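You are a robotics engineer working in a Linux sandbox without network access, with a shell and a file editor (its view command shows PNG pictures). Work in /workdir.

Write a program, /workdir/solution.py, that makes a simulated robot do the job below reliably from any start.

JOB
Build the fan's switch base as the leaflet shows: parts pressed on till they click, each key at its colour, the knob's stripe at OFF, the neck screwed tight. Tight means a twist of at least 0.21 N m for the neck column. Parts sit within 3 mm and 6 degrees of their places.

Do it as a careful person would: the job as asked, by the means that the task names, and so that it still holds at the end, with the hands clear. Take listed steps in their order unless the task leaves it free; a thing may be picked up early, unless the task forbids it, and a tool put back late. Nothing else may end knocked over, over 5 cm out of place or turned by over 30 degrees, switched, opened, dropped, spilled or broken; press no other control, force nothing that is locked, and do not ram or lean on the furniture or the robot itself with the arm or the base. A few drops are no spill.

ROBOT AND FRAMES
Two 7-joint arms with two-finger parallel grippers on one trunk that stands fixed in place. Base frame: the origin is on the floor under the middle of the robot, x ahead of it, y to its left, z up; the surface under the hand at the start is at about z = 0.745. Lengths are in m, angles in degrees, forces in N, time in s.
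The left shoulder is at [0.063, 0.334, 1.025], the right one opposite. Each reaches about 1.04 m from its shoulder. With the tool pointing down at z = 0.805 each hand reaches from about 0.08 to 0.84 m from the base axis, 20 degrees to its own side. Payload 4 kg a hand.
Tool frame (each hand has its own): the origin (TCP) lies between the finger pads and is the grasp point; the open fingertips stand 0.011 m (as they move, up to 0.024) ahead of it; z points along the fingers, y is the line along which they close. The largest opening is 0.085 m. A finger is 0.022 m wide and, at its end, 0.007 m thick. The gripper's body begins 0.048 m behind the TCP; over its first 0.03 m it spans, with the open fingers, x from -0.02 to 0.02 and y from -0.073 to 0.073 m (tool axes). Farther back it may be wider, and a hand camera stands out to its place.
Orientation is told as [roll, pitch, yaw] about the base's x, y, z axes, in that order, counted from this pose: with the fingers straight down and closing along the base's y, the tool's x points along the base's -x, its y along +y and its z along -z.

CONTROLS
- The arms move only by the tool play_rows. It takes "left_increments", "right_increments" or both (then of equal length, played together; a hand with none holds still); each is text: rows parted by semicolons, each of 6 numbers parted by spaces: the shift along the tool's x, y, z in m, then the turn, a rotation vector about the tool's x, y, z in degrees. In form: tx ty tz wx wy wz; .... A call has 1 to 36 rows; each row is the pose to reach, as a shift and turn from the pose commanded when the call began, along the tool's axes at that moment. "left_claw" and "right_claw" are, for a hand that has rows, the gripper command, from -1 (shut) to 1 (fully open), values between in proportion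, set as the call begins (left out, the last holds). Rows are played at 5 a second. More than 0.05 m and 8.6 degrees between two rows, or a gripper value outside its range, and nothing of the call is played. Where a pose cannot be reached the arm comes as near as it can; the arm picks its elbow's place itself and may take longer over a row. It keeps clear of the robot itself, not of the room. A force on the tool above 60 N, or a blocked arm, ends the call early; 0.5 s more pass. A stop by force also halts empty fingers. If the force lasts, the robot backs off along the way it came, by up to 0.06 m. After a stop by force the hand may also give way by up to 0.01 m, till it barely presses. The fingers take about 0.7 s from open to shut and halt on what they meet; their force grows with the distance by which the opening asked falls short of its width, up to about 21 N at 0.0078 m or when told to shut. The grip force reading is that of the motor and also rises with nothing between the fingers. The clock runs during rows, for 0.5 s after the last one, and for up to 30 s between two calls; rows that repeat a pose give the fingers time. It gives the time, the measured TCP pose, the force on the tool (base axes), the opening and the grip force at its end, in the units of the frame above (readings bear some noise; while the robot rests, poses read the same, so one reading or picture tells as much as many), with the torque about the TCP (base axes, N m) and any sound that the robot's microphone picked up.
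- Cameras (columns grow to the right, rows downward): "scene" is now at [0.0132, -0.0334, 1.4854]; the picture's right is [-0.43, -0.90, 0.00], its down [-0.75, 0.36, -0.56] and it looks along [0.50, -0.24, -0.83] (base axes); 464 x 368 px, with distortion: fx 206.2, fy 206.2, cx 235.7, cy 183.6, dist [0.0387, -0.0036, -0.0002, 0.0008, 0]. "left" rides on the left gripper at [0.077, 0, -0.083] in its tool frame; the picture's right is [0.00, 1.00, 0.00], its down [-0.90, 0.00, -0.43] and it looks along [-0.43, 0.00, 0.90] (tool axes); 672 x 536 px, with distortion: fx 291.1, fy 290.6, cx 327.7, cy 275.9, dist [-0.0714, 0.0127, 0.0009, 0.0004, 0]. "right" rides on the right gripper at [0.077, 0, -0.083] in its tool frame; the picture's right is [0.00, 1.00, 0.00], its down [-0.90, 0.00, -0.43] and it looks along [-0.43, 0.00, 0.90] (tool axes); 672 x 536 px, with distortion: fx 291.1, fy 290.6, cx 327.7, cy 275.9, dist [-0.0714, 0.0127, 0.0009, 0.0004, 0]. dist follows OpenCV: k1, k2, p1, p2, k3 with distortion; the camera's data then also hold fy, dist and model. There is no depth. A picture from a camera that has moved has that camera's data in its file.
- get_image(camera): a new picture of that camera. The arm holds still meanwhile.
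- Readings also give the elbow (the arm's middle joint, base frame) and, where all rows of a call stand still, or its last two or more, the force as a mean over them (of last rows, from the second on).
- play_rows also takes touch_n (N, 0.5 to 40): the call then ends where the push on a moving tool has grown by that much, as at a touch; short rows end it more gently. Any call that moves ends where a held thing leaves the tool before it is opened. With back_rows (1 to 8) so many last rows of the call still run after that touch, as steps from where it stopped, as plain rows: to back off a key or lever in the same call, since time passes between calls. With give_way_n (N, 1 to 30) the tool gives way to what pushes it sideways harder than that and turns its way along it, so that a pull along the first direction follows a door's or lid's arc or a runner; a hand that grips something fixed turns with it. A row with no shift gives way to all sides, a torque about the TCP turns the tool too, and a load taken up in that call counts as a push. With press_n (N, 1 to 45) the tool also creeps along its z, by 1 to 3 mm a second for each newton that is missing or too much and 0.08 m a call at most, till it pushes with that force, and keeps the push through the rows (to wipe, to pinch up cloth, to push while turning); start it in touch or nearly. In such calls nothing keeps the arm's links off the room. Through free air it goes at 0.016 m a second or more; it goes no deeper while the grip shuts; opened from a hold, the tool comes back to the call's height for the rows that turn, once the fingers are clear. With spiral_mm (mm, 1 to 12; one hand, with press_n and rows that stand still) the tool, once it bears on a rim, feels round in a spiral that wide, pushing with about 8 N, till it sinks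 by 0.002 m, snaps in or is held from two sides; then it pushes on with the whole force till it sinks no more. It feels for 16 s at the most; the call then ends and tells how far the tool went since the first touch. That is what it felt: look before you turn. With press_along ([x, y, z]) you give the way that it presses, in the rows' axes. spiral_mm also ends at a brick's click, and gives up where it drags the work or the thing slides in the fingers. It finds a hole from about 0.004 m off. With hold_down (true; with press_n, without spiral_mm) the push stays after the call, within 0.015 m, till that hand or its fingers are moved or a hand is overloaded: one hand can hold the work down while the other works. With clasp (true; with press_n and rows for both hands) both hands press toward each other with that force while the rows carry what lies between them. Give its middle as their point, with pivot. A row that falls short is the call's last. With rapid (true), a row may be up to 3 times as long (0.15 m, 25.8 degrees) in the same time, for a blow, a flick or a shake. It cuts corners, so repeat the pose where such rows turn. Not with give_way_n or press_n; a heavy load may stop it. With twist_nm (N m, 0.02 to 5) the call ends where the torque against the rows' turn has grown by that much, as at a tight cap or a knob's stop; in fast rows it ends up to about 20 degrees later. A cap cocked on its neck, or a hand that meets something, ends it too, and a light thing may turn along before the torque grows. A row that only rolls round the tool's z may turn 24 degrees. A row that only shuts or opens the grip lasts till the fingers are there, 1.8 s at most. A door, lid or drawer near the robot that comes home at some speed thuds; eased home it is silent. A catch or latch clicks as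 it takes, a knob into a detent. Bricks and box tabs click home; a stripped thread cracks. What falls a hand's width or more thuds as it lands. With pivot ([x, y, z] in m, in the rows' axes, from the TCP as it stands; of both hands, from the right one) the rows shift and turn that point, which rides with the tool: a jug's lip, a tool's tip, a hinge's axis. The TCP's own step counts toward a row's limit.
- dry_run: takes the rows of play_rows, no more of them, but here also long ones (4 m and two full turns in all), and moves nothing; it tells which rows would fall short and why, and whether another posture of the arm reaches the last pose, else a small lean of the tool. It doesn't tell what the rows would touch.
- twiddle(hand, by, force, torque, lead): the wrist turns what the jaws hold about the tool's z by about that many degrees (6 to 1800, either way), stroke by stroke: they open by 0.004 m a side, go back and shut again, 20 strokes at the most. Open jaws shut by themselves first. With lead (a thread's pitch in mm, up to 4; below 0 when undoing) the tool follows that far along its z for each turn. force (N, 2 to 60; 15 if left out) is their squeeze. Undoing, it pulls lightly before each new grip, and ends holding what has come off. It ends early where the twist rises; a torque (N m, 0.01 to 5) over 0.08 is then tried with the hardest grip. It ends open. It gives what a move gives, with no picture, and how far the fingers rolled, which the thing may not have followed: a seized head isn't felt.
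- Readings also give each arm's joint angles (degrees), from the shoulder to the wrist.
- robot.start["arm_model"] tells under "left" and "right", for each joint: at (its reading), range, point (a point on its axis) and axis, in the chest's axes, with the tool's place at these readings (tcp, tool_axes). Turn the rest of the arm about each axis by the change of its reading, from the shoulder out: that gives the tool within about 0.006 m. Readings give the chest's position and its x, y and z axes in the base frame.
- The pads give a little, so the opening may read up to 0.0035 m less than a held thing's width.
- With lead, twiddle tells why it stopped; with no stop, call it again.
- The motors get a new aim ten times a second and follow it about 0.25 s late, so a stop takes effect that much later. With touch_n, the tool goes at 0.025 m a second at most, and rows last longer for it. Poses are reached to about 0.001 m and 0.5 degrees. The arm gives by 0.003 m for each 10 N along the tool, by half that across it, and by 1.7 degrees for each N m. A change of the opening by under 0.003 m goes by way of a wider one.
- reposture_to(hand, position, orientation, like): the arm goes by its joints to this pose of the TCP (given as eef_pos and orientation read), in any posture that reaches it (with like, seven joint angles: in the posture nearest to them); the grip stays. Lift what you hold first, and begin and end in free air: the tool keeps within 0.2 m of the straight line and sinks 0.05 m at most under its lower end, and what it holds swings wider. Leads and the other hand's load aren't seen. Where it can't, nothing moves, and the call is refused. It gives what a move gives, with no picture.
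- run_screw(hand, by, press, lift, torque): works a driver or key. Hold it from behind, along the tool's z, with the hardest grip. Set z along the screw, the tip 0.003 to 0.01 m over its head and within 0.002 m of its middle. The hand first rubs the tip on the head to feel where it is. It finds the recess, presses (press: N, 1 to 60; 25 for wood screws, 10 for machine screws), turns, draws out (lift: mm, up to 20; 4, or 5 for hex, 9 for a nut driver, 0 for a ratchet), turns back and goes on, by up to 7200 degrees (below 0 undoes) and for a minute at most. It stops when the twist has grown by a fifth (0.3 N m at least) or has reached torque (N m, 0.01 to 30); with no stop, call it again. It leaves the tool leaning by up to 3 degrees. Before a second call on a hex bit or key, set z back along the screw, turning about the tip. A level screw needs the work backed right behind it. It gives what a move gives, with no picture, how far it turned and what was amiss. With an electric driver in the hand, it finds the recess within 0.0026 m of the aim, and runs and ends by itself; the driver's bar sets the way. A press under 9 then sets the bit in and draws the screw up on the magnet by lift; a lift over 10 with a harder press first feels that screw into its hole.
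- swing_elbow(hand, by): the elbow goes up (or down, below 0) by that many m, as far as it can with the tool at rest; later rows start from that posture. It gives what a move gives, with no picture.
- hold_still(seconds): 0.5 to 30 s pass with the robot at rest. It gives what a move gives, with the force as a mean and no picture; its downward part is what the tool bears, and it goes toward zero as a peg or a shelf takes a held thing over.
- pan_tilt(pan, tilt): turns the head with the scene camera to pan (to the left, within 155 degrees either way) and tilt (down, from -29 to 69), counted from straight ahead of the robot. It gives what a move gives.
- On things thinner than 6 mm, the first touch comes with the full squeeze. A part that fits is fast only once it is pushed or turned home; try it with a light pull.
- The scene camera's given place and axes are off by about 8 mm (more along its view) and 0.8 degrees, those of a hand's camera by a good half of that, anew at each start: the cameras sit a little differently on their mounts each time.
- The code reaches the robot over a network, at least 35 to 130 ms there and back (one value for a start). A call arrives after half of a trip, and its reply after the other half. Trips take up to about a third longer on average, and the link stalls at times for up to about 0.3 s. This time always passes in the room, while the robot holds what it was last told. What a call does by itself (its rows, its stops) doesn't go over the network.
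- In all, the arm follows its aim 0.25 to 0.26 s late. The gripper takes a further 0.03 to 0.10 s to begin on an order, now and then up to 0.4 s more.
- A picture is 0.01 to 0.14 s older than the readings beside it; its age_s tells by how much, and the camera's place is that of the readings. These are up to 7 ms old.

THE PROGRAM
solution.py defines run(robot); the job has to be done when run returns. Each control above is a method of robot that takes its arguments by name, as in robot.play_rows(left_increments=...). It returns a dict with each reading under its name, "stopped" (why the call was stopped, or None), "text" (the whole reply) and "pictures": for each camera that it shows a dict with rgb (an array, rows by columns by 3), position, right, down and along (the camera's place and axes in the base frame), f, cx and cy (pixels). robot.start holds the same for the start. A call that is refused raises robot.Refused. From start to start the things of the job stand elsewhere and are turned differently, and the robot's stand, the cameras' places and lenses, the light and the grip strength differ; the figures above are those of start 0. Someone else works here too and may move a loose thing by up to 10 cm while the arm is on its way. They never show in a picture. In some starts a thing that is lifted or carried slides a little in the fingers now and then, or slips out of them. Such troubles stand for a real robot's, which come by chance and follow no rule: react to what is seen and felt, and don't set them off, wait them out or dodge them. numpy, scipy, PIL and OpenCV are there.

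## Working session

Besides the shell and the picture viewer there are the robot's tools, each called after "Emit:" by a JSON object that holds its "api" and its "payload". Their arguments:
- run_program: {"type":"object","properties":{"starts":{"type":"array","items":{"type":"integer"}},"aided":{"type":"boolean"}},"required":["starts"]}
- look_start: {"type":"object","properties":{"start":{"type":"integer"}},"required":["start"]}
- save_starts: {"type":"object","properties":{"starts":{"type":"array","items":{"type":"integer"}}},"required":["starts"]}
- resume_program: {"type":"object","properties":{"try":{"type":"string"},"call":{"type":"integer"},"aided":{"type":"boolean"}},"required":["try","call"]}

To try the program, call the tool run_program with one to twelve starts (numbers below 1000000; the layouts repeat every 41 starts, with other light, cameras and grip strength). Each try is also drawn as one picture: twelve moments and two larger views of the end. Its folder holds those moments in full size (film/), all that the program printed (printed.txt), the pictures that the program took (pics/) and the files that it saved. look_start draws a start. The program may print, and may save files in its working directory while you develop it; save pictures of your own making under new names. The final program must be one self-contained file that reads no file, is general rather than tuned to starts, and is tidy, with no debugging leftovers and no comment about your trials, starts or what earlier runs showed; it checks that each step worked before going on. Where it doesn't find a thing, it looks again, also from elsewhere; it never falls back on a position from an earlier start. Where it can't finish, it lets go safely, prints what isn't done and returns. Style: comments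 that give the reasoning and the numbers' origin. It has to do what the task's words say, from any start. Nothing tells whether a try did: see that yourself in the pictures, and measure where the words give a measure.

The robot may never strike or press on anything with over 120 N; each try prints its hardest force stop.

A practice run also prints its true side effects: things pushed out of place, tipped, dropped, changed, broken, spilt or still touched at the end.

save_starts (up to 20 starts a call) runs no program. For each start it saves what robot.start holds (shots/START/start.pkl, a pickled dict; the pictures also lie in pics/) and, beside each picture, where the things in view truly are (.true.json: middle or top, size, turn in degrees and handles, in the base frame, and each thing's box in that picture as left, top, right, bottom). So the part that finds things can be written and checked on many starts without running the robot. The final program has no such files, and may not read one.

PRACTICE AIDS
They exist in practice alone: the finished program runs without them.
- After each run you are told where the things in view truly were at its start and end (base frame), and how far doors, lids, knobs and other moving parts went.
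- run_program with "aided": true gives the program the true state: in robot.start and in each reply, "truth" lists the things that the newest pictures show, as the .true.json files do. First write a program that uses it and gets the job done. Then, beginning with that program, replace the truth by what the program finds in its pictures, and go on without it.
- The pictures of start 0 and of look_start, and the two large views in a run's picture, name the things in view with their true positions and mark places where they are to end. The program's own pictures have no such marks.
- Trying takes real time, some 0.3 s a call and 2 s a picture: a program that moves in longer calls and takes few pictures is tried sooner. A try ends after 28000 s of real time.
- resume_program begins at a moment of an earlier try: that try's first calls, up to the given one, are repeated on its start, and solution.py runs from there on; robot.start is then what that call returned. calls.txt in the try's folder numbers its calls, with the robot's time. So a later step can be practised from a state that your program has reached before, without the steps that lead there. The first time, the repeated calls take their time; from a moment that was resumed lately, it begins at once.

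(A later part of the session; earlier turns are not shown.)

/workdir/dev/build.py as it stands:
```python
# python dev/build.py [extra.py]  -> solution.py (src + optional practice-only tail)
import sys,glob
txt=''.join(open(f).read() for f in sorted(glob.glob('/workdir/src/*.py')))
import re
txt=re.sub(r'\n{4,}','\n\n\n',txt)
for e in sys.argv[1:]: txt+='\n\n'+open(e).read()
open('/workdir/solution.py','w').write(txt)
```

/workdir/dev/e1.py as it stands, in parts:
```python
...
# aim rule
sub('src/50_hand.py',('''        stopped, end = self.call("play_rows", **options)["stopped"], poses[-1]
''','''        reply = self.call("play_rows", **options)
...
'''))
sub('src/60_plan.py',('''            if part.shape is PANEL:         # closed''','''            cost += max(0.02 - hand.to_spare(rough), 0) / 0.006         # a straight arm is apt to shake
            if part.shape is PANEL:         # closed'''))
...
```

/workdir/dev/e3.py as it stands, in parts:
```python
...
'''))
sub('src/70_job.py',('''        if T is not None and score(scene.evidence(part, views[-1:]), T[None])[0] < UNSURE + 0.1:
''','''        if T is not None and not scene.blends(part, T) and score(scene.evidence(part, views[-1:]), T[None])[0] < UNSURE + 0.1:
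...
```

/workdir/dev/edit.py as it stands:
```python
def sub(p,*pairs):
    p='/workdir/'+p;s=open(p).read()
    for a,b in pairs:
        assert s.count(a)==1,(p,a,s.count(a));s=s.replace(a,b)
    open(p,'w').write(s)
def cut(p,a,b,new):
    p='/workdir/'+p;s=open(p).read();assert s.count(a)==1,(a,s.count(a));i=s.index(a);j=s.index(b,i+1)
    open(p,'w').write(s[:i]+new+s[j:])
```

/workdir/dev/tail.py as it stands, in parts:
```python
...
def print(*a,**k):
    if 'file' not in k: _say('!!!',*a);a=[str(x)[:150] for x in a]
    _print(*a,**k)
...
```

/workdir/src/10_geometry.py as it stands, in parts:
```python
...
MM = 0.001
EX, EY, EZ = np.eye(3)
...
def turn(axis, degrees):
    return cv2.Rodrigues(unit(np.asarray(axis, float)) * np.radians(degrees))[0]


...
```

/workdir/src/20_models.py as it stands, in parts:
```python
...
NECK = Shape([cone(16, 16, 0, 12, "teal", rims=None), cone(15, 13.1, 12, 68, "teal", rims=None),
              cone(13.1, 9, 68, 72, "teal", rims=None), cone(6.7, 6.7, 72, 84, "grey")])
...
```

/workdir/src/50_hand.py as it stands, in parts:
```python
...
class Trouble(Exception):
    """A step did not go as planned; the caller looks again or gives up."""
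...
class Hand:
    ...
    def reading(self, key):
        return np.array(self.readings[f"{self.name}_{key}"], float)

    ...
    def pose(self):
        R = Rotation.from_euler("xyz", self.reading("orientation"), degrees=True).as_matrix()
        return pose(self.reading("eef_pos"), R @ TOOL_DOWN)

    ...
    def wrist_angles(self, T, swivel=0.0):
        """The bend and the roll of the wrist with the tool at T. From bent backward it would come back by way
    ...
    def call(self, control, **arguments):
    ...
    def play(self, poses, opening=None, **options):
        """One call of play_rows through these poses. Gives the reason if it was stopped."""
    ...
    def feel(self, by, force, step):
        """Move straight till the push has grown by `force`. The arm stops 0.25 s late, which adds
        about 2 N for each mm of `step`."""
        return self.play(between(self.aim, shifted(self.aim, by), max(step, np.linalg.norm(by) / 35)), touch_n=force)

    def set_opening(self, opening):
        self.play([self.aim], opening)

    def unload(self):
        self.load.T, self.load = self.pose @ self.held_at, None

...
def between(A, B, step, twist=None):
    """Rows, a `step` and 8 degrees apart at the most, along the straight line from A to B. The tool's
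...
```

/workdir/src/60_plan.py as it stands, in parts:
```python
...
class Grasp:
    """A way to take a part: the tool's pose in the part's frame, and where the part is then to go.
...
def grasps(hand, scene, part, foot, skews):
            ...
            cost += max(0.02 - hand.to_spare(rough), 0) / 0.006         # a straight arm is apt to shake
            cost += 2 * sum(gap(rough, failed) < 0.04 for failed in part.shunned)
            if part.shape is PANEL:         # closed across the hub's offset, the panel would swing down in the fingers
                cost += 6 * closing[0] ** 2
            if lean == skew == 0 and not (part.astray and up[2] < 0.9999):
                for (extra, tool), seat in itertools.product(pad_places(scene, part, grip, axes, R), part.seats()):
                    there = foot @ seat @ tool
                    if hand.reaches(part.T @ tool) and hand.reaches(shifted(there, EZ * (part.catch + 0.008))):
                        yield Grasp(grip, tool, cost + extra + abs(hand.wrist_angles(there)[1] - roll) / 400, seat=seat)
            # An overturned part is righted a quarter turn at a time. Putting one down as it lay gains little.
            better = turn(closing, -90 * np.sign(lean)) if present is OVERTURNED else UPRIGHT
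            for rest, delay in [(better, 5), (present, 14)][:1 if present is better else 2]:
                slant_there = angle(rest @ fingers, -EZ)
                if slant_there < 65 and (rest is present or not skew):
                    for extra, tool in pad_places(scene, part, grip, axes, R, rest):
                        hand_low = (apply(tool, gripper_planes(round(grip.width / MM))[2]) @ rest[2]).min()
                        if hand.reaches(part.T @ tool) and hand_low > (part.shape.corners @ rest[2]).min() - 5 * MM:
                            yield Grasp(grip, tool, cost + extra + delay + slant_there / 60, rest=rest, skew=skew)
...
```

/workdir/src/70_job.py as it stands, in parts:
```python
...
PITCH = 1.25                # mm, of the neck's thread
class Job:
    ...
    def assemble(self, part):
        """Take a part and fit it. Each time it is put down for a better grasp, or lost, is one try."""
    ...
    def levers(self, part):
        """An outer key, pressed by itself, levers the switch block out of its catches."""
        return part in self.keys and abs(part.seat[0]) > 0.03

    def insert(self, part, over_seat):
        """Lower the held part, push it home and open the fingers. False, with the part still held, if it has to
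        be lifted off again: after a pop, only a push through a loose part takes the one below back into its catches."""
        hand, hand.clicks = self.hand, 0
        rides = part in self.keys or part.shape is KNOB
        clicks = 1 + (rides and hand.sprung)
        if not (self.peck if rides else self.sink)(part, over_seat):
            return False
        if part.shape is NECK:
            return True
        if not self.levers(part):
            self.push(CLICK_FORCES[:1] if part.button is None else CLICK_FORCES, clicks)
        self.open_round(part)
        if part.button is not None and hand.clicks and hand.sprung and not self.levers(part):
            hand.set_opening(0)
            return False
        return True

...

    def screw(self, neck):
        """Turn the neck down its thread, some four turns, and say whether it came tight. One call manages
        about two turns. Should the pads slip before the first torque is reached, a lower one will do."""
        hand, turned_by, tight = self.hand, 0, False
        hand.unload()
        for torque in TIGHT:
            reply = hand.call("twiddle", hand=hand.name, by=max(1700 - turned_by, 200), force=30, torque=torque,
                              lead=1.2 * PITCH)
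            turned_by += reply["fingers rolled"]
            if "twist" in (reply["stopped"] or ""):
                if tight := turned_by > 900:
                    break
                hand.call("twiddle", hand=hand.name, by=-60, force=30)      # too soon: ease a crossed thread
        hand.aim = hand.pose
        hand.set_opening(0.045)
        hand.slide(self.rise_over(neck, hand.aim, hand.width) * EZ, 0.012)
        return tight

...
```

```bash
cd /workdir/dev; python - <<'E'
from edit import *
sub('src/70_job.py',
('''        if part.shape is NECK:
            return True
        if not self.levers(part):
''','''        if part.shape is NECK:
            return self.start_thread()
        if not self.levers(part):
'''),
('''    def screw(self, neck):
''','''    def start_thread(self):
        """Loose on its stud, the neck may topple when the fingers open. So it gets a quarter turn under a push
        first, and a pull too light to tip the foot tells whether the thread has taken it."""
        hand = self.hand
        hand.play([hand.aim] * 2 + between(hand.aim, hand.aim @ pose(R=turn(EZ, 90)), MM), press_n=3)
        return bool(hand.feel(0.008 * EZ, max(hand.reading("force")[2], 0) + 2.5, 0.0005))

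    def screw(self, neck):
'''),
('''            turned_by += reply["fingers rolled"]
            if "twist" in (reply["stopped"] or ""):
''','''            turned_by, why, hand.aim = turned_by + reply["fingers rolled"], reply["stopped"] or "", hand.pose
            if "nothing" in why:
                raise Trouble("it is gone from its stud")
            if "twist" in why:
'''))
sub('src/60_plan.py',
('''                        yield Grasp(grip, tool, cost + extra + abs(hand.wrist_angles(there)[1] - roll) / 400, seat=seat)
''','''                        ends = hand.wrist_angles(there)[1]      # the neck wants a wrist wound back for screwing
                        winding = abs(ends - roll) / 400 + (part.shape is NECK) * abs(ends + 70) / 100
                        yield Grasp(grip, tool, cost + extra + winding, seat=seat)
'''))
E
grep -n -A22 "def screw" ../src/70_job.py; for r in 041_start144 041_start140 041_start157 040_start136; do echo $r $(grep "=== neck\|=== red" ../runs/$r/steps.txt | tr '\n' ' '); done; ls *.py | xargs grep -l "_rest"; cat t_ast.py | head -30
```

```text
508:    def screw(self, neck):
509-        """Turn the neck down its thread, some four turns, and say whether it came tight. One call manages
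510-        about two turns. Should the pads slip before the first torque is reached, a lower one will do."""
511-        hand, turned_by, tight = self.hand, 0, False
512-        hand.unload()
513-        for torque in TIGHT:
514-            reply = hand.call("twiddle", hand=hand.name, by=max(1700 - turned_by, 200), force=30, torque=torque,
515-                              lead=1.2 * PITCH)
516-            turned_by, why, hand.aim = turned_by + reply["fingers rolled"], reply["stopped"] or "", hand.pose
517-            if "nothing" in why:
518-                raise Trouble("it is gone from its stud")
519-            if "twist" in why:
520-                if tight := turned_by > 900:
521-                    break
522-                hand.call("twiddle", hand=hand.name, by=-60, force=30)      # too soon: ease a crossed thread
523-        hand.aim = hand.pose
524-        hand.set_opening(0.045)
525-        hand.slide(self.rise_over(neck, hand.aim, hand.width) * EZ, 0.012)
526-        return tight
527-
528-    def inspect(self, part, seat):
529-        """A picture from where the hand is: the part has to be in its place in the foot."""
530-        view = self.hand.picture()
041_start144 141 294 === neck 162 467 === red key
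041_start140 151 325 === neck 170 472 === red key
041_start157 129 258 === neck 161 440 === red key
040_start136 149 285 === neck 177 480 === red key
p1.py
p3.py
state.py
from cases import *
from dbg import draw,tile
g=load();g['_S']['f']=open('/dev/null','w');ims=[]
for run,k in [a.split(':') for a in sys.argv[1:]]:
    s=Set(g,run);c=s.C[int(k)];S,th,V=s.setup(c);T,m=S.search(th,V,c['near'],c['within']);T=S.measure(th,T,V)
    print(run,k,m,S.refine(th,T,V,(1.5,),g['LOOSE'])[1],error(g,th,T,s.P[c['views'][-1]]['truth']),[np.round(g['unit'](g['apply'](T,th.shape.middle)-v.pose[:3,3]),2) for v in V])
    ims+=[draw(g,v,th.shape,T,300,others=S.hiding(th,T)) for v in V[-3:]]
tile(ims,6,'/workdir/dev/v.png')
```

```bash
cd /workdir/dev; python - <<'E'
from edit import *
cut('src/70_job.py','''            reply = hand.call("twiddle", hand=hand.name, by=max(1700''','''        hand.set_opening(0.045)''',
'''            rolled, why = hand.twiddle(by=max(1700 - turned_by, 200), torque=torque, lead=1.2 * PITCH)
            turned_by += rolled
            if "nothing" in why:
                raise Trouble("it is gone from its stud")
            if "twist" in why:
                if tight := turned_by > 900:
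                    break
                hand.twiddle(by=-60)        # too soon: ease a crossed thread
''')
sub('src/50_hand.py',
('''    def unload(self):
''','''    def twiddle(self, **arguments):
        """Turn what is between the fingers. Gives how far they rolled, and why they stopped early."""
        reply = self.call("twiddle", hand=self.name, force=30, **arguments)
        self.aim = self.pose
        return reply["fingers rolled"], reply["stopped"] or ""

    def unload(self):
'''))
E
cat p1.py p3.py; cat > n4.py <<'E'
def _rest(j):
    j.assemble([p for p in j.to_do if p.name=='neck'][0])
    raise Trouble('end of test')
E
time python state.py 041_start144 141 dev/n4.py
```

```text
# offline planner test on true layouts
from lib import *
NAME={'iron ballast weight':'weight','top panel':'panel','capacitor':'capacitor','key switch block':'switch block','clockwork timer':'timer','neck column':'neck','timer knob':'knob','lamp lens':'lens'}
class Fake:
    def __init__(s,st): s.start=st
def truth_scene(s):
    L=things(s)
    for r in glob.glob(f'/workdir/runs/017_start{s}'): L=alltruth(r.split('/')[-1])
    inside,keys,outside=make_parts();foot=Thing('foot',FOOT);leaf=Thing('leaflet',LEAFLET);S=Scene(foot,[leaf]+inside+keys+outside)
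    f=[t for t in L if t['name'] in('desk fan foot','switch parts board')]
    if not f: return None
    foot.T=pose(f[0]['centre'][:2]+[0.754],turn(EZ,-90));S.board=shifted(foot.T,[0,0,-0.009])
    lf=[t for t in L if 'leaflet' in t['name']]
    c,yaw=(np.array(lf[0]['centre']),lf[0]['yaw']) if lf else (foot.T[:3,3]+[0.26,0,0],-90)
    R=turn(EZ,yaw);leaf.T=pose(np.r_[(c-R@LEAFLET.middle)[:2],TABLE],R)
    ks=list(keys)
    for t in L:
        p=ks.pop(0) if t['name']=='speed key' and ks else next((p for p in inside+outside if p.name==NAME.get(t['name'])),None)
        if p is None: continue
        if t['tilt']>60:
            best=None
            for rest in ON_SIDES:
                for yaw in range(0,360,5):
                    R=turn(EZ,yaw)@rest;hgt=np.ptp(p.shape.corners@R[2])
                    e=abs(hgt-np.ptp(t['foot_top_z']))*1000+(abs((heading(R[:,0])-t['yaw']+180)%360-180)/20 if abs(R[2,0])<0.5 else 2)
                    if p.name=='neck': e=abs(heading(R[:,2])-(60 if t['centre'][1]>0.1 else 60+37*s))
                    if best is None or e<best[0]: best=(e,R)
            R=best[1]
        else: R=turn(EZ,t['yaw'])
        p.T=S.settle(p,R[None],np.array([t['centre'][:2]]))[0]
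    for k,x in zip(keys,(-43.5,43.5,-14.5,14.5)): k.seat[0]=x*MM
    G=grid((0.33,-0.8),(1.0,0.2),0.02).reshape(-1,2);S.bench=G;S.beyond=np.vstack([grid((0.28,-0.9),(0.3,0.3),0.01).reshape(-1,2),grid((0.3,-0.65),(0.38,-0.48),0.01).reshape(-1,2)])
    C=grid((0.4,0),(1.0,0.4),0.01).reshape(-1,2);d=np.maximum(0.105-np.linalg.norm(C-[0.561,0.25],axis=1),0.12-np.linalg.norm(C-[0.85,0.214],axis=1))
    S.cloth=at_height(C,TABLE+np.minimum(0.005+1.2*d,0.11))[d>0]
    return S,foot,inside+keys+outside
VERB=__import__('os').environ.get('V')
if __name__=='__main__':
  for s in map(int,sys.argv[1:]):
    st=start(s);h=Hand(Fake(st),'right',dict(st));r=truth_scene(s)
    if r is None: print(s,'no foot');continue
    S,foot,parts=r;h.rack=RACK+foot.T[:3,3]*[1,1,0];St=dict(rep=0,rk=1,stop=99,sw=0,miss=0)
    def call(c,like=None,**k): h.readings['right_joint angles']=like;St['rep']+=1
    h.call=call
    def travel(rows):
        a=h.aim;ok=h.set_elbow_for(rows) or print("   UNTANGLE",s,p.name);h.aim=rows[-1];q=np.radians(h.reading('joint angles'))
        m6=999
        for T in rows:
            q=h.follow(q,T);m6=min(m6,np.degrees(q[5]));TT,_,P=h.chain(q);St['rk']=min(St['rk'],h.off_rack(*P[1::2],T[:3,3]));St['stop']=min(St['stop'],np.degrees(np.minimum(q-h.limits[:,0],h.limits[:,1]-q).min()));St['miss']=max(St['miss'],gap(TT,T))
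        if St['stop']<0 and not St.get('told'): St['told']=1;print('   limit',p.name,np.degrees(q),h.reading('joint angles'),[tuple(round(x) for x in h.wrist_angles(T)) for T in rows])
        if VERB: print('  ',p.name if 'p' in globals() else '',len(rows),np.round(np.degrees(q)),'sw%.0f'%swivel_of(P),'minq6 %.0f'%m6,[round(x) for x in h.wrist_angles(rows[-1])],np.round(rows[-1][:3,3],2))
        St['sw']=max(St['sw'],abs(swivel_of(P)));h.readings['right_joint angles']=np.degrees(q);return len(rows)
    travel(h.way(h.aim,pose([0.55,-0.3,0.95],tool_axes(180))));out=[];t0=time.time();n=0;ns=0
    for p in parts:
        if p.T is None: p.T=foot.T@p.seats()[0];continue
        try:
            for k in range(4):
                V=viewpoint(h,S,p.middle,p.shape.radius,leaning(heading(p.middle-h.shoulder),15),[p]);n+=travel(route(h,Room(S),V,0.06));h.aim=V
                g=choose_grasp(h,S,p,foot.T);T=g.at(p.T);hov=shifted(T,g.way_up(p.T)*0.035);hov=h.drawn_in(hov);n+=travel(route(h,Room(S),hov,g.opening));travel([T,hov])
                rm=room_to_take(Room(S,p),p,g,g.opening);lean=angle(g.tool[:3,2],-EZ)
                h.readings['right_width']=g.grip.width;h.load=p;h.held_at=inv(g.tool)
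                if (g.seat is None and (lean>31 or g.rest is not UPRIGHT or k)) or rm<0.005 or g.cost>(8.5 if g.seat is None else 3): out.append(f"{p.name}:{('S' if g.rest is UPRIGHT else 'L') if g.seat is None else 'd'}{lean:.0f}/r{rm*1000:.0f}/o{(g.opening-g.grip.width)*1000:.0f}/c{g.cost:.1f}")
                Q=foot.T@g.seat if g.seat is not None else choose_rest(h,S,p,g.rest)@h.held_at
                B=shifted(Q@g.tool,EZ*(p.catch+0.008));n+=travel(route(h,Room(S,p),B,g.grip.width));h.aim=h.drawn_in(shifted(B,EZ*0.03));p.T=Q if g.seat is not None else S.settle(p,Q[None,:3,:3],apply(Q,p.shape.middle)[None,:2])[0];h.load=None
                if g.seat is not None: break
                ns+=1
            else: out.append(f'{p.name} LOOP!')
        except Trouble as e:
            out.append(f'{p.name} FAIL({e})');p.T=foot.T@p.seats()[0];h.load=None
    print(s,'%.0fs'%(time.time()-t0),n,ns,'rep%d rk%.2f stop%.0f sw%.0f miss%.0f'%(St['rep'],St['rk'],St['stop'],St['sw'],St['miss']*1000),*out,flush=True)
from p1 import *
s=26
st=start(s);h=Hand(Fake(st),'right',dict(st));h.aim=pose([0.55,-0.3,0.95],tool_axes(180))
S,foot,parts=truth_scene(s);p=parts[-1]
for q in parts[:-1]: q.T=foot.T@q.seats()[0]
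g=choose_grasp(h,S,p,foot.T);h.aim=g.at(p.T);h.load=p;h.held_at=inv(g.tool);h.readings['right_width']=0.016
Q=choose_rest(h,S,p,g.rest)@h.held_at;print(Q);p.T=S.settle(p,Q[None,:3,:3],apply(Q,p.shape.middle)[None,:2])[0];print(p.T)
grip,axes=p.holds()[0];print(axes[:,0])
for lean in (-60,-45,-30,30,45,60):
    f=turn(axes[:,0],lean)@-EZ;R=np.c_[np.cross(axes[:,0],f),axes[:,0],f]
    print(lean,angle(f,-p.T[2,:3]),[(round(c,1),(t[:3,3]+fingertip(0.016)*f)*1000) for c,t in pad_places(S,p,grip,axes,R,UPRIGHT)])
for g in sorted(grasps(h,S,p,foot.T,(0,)),key=lambda g:g.cost)[:6]: print(g.cost,g.rest is UPRIGHT,g.tool[:3,2],room_to_take(Room(S,p),p,g,0.032))
weight: it is no longer where it was
stopped: End('end')
['weight', 'capacitor', 'switch block', 'timer', 'panel']
real	0m37.473s
user	0m52.437s
sys	0m0.949s
```

Emit:
{"api": "resume_program", "payload": {"try": "041_start144", "call": 141, "aided": true}}

```text
start 144: the program ran to its end; ended at 452 s after 20 calls; force stops 0; side effects: none; picture: runs/046_start144/film.png
truly, at the start (base frame, m): iron ballast weight middle [0.722, -0.083, 0.765], turned 3.0 degrees; top panel middle [0.723, -0.54, 0.764], turned -12.0 degrees; capacitor middle [0.831, -0.237, 0.766], turned 130.0 degrees; key switch block middle [0.634, 0.056, 0.774], turned -125.0 degrees; clockwork timer middle [0.76, 0.027, 0.774], turned -168.0 degrees; neck column middle [0.519, -0.155, 0.787], turned 39.0 degrees; speed key middle [0.486, -0.474, 0.752], turned 14.0 degrees; speed key middle [0.58, -0.409, 0.761], turned 69.0 degrees; speed key middle [0.607, -0.672, 0.752], turned 133.0 degrees; speed key middle [0.555, -0.556, 0.752], turned 73.0 degrees; timer knob middle [0.59, -0.242, 0.762], turned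 -57.0 degrees; lamp lens middle [0.53, -0.269, 0.752], turned 72.0 degrees
truly, at the end (base frame, m): iron ballast weight middle [0.737, -0.235, 0.775], turned -91.0 degrees; top panel middle [0.712, -0.281, 0.794], turned -90.0 degrees; capacitor middle [0.71, -0.281, 0.777], turned 90.0 degrees; key switch block middle [0.67, -0.281, 0.785], turned -90.0 degrees; clockwork timer middle [0.731, -0.333, 0.785], turned -90.0 degrees; neck column middle [0.752, -0.281, 0.847], turned 94.0 degrees; speed key middle [0.486, -0.474, 0.752], turned 14.0 degrees; speed key middle [0.58, -0.409, 0.761], turned 69.0 degrees; speed key middle [0.607, -0.672, 0.752], turned 133.0 degrees; speed key middle [0.555, -0.556, 0.752], turned 73.0 degrees; timer knob middle [0.59, -0.242, 0.762], turned -57.0 degrees; lamp lens middle [0.53, -0.269, 0.752], turned 72.0 degrees; desk fan foot middle [0.712, -0.281, 0.785], turned -90.0 degrees; switch parts board middle [0.713, -0.28, 0.749], turned -90.0 degrees
Stopped: end of test.
Not fitted: red key, white key, yellow key, blue key, knob, lens.
```

```bash
cd /workdir; cut -c1-250 runs/046_start144/steps.txt | tail -32
```

```text
143   298     search neck n=1 w=0.012 -> 0.81 at [ 517.9 -155.4  789.4] yaw 3.2 tilt 1 | ERR [-1.1 -0.4  2.4] dyaw -0.0 true tilt 0
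143   298    spot neck same=True at [ 517.9 -155.4  787. ] yaw -4.5 tilt 0 | ERR [-1.1 -0.4  0. ] dyaw 0.0 true tilt 0
143   298    grasp SEAT w=30 open=46 lean=0 skew=0 cost=0.6 tip=[ 0.  0. 33.] room=30.0 (1.6s)
144   304   play_ x14 {'claw': 0.08235294117647052} p=[ 517.6 -155.6  863.1] F=[-0.1  0.1  0.9] w=45.9 q6,7=52,-19 sw=-0 rk=0.26  
145   304   picture 2
145   304     search neck n=2 w=0.012 -> 0.86 at [ 518.4 -155.3  787.6] yaw -4.6 tilt 0 | ERR [-0.6 -0.3  0.6] dyaw 0.0 true tilt 0
145   304    spot neck same=True at [ 518.6 -155.3  787. ] yaw -4.5 tilt 0 | ERR [-0.4 -0.3  0. ] dyaw 0.0 true tilt 0
146   309   play_ x17 {'touch_n': 4} p=[ 518.9 -155.4  800.8] F=[-0.3 -0.3 -0.1] w=45.9 q6,7=43,-19 sw=-0 rk=0.26  
147   310   play_ x1 {'claw': -1.0} p=[ 519.  -155.4  801.1] F=[-0.1  0.5  0. ] w=30.2 q6,7=43,-19 sw=-0 rk=0.26  
148   310   picture 3
149   312   play_ x4  p=[ 518.  -155.7  827.5] F=[-0.4 -0.3 -0.1] w=30.2 q6,7=46,-19 sw=-0 rk=0.26  
149   312  -- seat
150   315   play_ x12  p=[ 749.8 -281.7  906.4] F=[-0.7 -0.3 -1.1] w=30.2 q6,7=91,59 sw=14 rk=0.26  
151   318   play_ x9 {'touch_n': 3} p=[ 751.1 -281.7  881.5] F=[-0.6  0.2 -1. ] w=30.2 q6,7=87,59 sw=13 rk=0.26  
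152   318   picture 4
152   318    hold ok=True n=94 moved [0. 0. 0.] [0. 0. 0.] at [ 750.9 -282.1  867.4] yaw 60.1 tilt 0 | ERR [-0.1 -0.1  0.4] dyaw 0.0 true tilt 0
152   318    foot share 0.79 at [ 711.8 -281.2  785. ] yaw -89.9 tilt 0 | ERR [ 0.8 -0.2  0. ] dyaw 0.1 true tilt 0
153   320   play_ x4 {'touch_n': 2.5} p=[ 751.6 -279.6  876.7] F=[-0.3  0.4 -1.3] w=30.2 q6,7=86,58 sw=13 rk=0.26  
154   322   play_ x11 {'touch_n': 2.5} p=[ 751.4 -280.9  867.3] F=[-0.1  0.1 -0.7] w=30.2 q6,7=85,58 sw=13 rk=0.26 TOUCH row 7  
154   322    sink True off [-0.6 -0.2  6.2]
155   325   play_ x14 {'press_n': 3} p=[ 751.5 -281.   866.9] F=[-0.1  0.5  2.8] w=30.2 q6,7=85,-28 sw=1 rk=0.26  
156   328   play_ x16 {'touch_n': np.float64(5.3)} p=[ 751.5 -281.   866.9] F=[ 0.4 -0.7 -1.6] w=30.2 q6,7=85,-28 sw=1 rk=0.26 TOUCH row 12 
156   328  -- finish
156   328  -- screw
157   391   twidd x1 {'force': 30, 'by': 1700, 'torque': 0.28, 'lead': 1.5} p=[ 751.2 -281.2  863.1] F=[ 0.1 -0.1 -0.3] w=44.7 q6,7=86,-153 sw=-17 rk=0.26  {'fingers rolled': 850.0}
158   446   twidd x1 {'force': 30, 'by': 850.0, 'torque': 0.28, 'lead': 1.5} p=[ 751.4 -279.9  861.1] F=[-0.3 -0.4 -0.4] w=44.7 q6,7=85,-68 sw=-7 rk=0.26 the twist at the wrist rose to the torque asked for {'fingers rolled': 501.0}
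159   446   play_ x1 {'claw': 0.0588235294117645} p=[ 751.4 -279.9  861.1] F=[ 0.4 -0.4 -0.4] w=44.7 q6,7=85,-68 sw=-7 rk=0.26  
160   448   play_ x7  p=[ 751.1 -280.2  930. ] F=[-0.6 -0.3 -0.3] w=44.7 q6,7=98,-70 sw=-6 rk=0.26  
160   448 !!! Stopped: end of test.
160   448  -- withdraw
161   452   play_ x11 {'claw': 1.0} p=[ 461.2 -455.5 1023.8] F=[ 0.8 -0.5  1.2] w=85.3 q6,7=72,8 sw=0 rk=0.21  
161   452 !!! Not fitted: red key, white key, yellow key, blue key, knob, lens.
```

```bash
cd /workdir/dev; python - <<'E'
from edit import *
sub('src/70_job.py',('hand.feel(0.008 * EZ, max(hand.reading("force")[2], 0) + 2.5, 0.0005)','hand.feel(0.014 * EZ, max(hand.reading("force")[2], 0) + 2.5, 0.0006)'))
import glob,cv2,numpy as np
ims=[]
for r in ('042_start168','042_start169'):
    for f in (sorted(glob.glob(f'/workdir/runs/{r}/film/*'))[-1],):
        a=cv2.imread(f);h,w=a.shape[:2];print(a.shape)
        ims.append(cv2.resize(a[int(.25*h):int(.7*h),int(.3*w):int(.75*w)],(672,536),interpolation=cv2.INTER_CUBIC))
    ims.append(cv2.imread(sorted(glob.glob(f'/workdir/runs/{r}/pics/*right.png'))[-1]))
cv2.imwrite('/workdir/dev/v.png',np.vstack([np.hstack(ims[:2]),np.hstack(ims[2:])]))
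E
cd ..; python dev/build.py; awk 'length>125' solution.py | wc -l; python -m py_compile solution.py && echo ok; mkdir -p dev/bak/src_047; cp src/* dev/bak/src_047/; cp solution.py dev/bak/solution_047.py; diff dev/bak/solution_042.py solution.py
```

```text
(400, 640, 3)
(400, 640, 3)
0
ok
1277a1278,1283
>     def twiddle(self, **arguments):
>         """Turn what is between the fingers. Gives how far they rolled, and why they stopped early."""
>         reply = self.call("twiddle", hand=self.name, force=30, **arguments)
>         self.aim = self.pose
>         return reply["fingers rolled"], reply["stopped"] or ""
> 
1511c1517,1519
<                         yield Grasp(grip, tool, cost + extra + abs(hand.wrist_angles(there)[1] - roll) / 400, seat=seat)
---
>                         ends = hand.wrist_angles(there)[1]      # the neck wants a wrist wound back for screwing
>                         winding = abs(ends - roll) / 400 + (part.shape is NECK) * abs(ends + 70) / 100
>                         yield Grasp(grip, tool, cost + extra + winding, seat=seat)
2030c2038
<             return True
---
>             return self.start_thread()
2093a2102,2108
>     def start_thread(self):
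>         """Loose on its stud, the neck may topple when the fingers open. So it gets a quarter turn under a push
>         first, and a pull too light to tip the foot tells whether the thread has taken it."""
>         hand = self.hand
>         hand.play([hand.aim] * 2 + between(hand.aim, hand.aim @ pose(R=turn(EZ, 90)), MM), press_n=3)
>         return bool(hand.feel(0.014 * EZ, max(hand.reading("force")[2], 0) + 2.5, 0.0006))
> 
2100,2103c2115,2119
<             reply = hand.call("twiddle", hand=hand.name, by=max(1700 - turned_by, 200), force=30, torque=torque,
<                               lead=1.2 * PITCH)
<             turned_by += reply["fingers rolled"]
<             if "twist" in (reply["stopped"] or ""):
---
>             rolled, why = hand.twiddle(by=max(1700 - turned_by, 200), torque=torque, lead=1.2 * PITCH)
>             turned_by += rolled
>             if "nothing" in why:
>                 raise Trouble("it is gone from its stud")
>             if "twist" in why:
2106,2107c2122
<                 hand.call("twiddle", hand=hand.name, by=-60, force=30)      # too soon: ease a crossed thread
<         hand.aim = hand.pose
---
>                 hand.twiddle(by=-60)        # too soon: ease a crossed thread
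```

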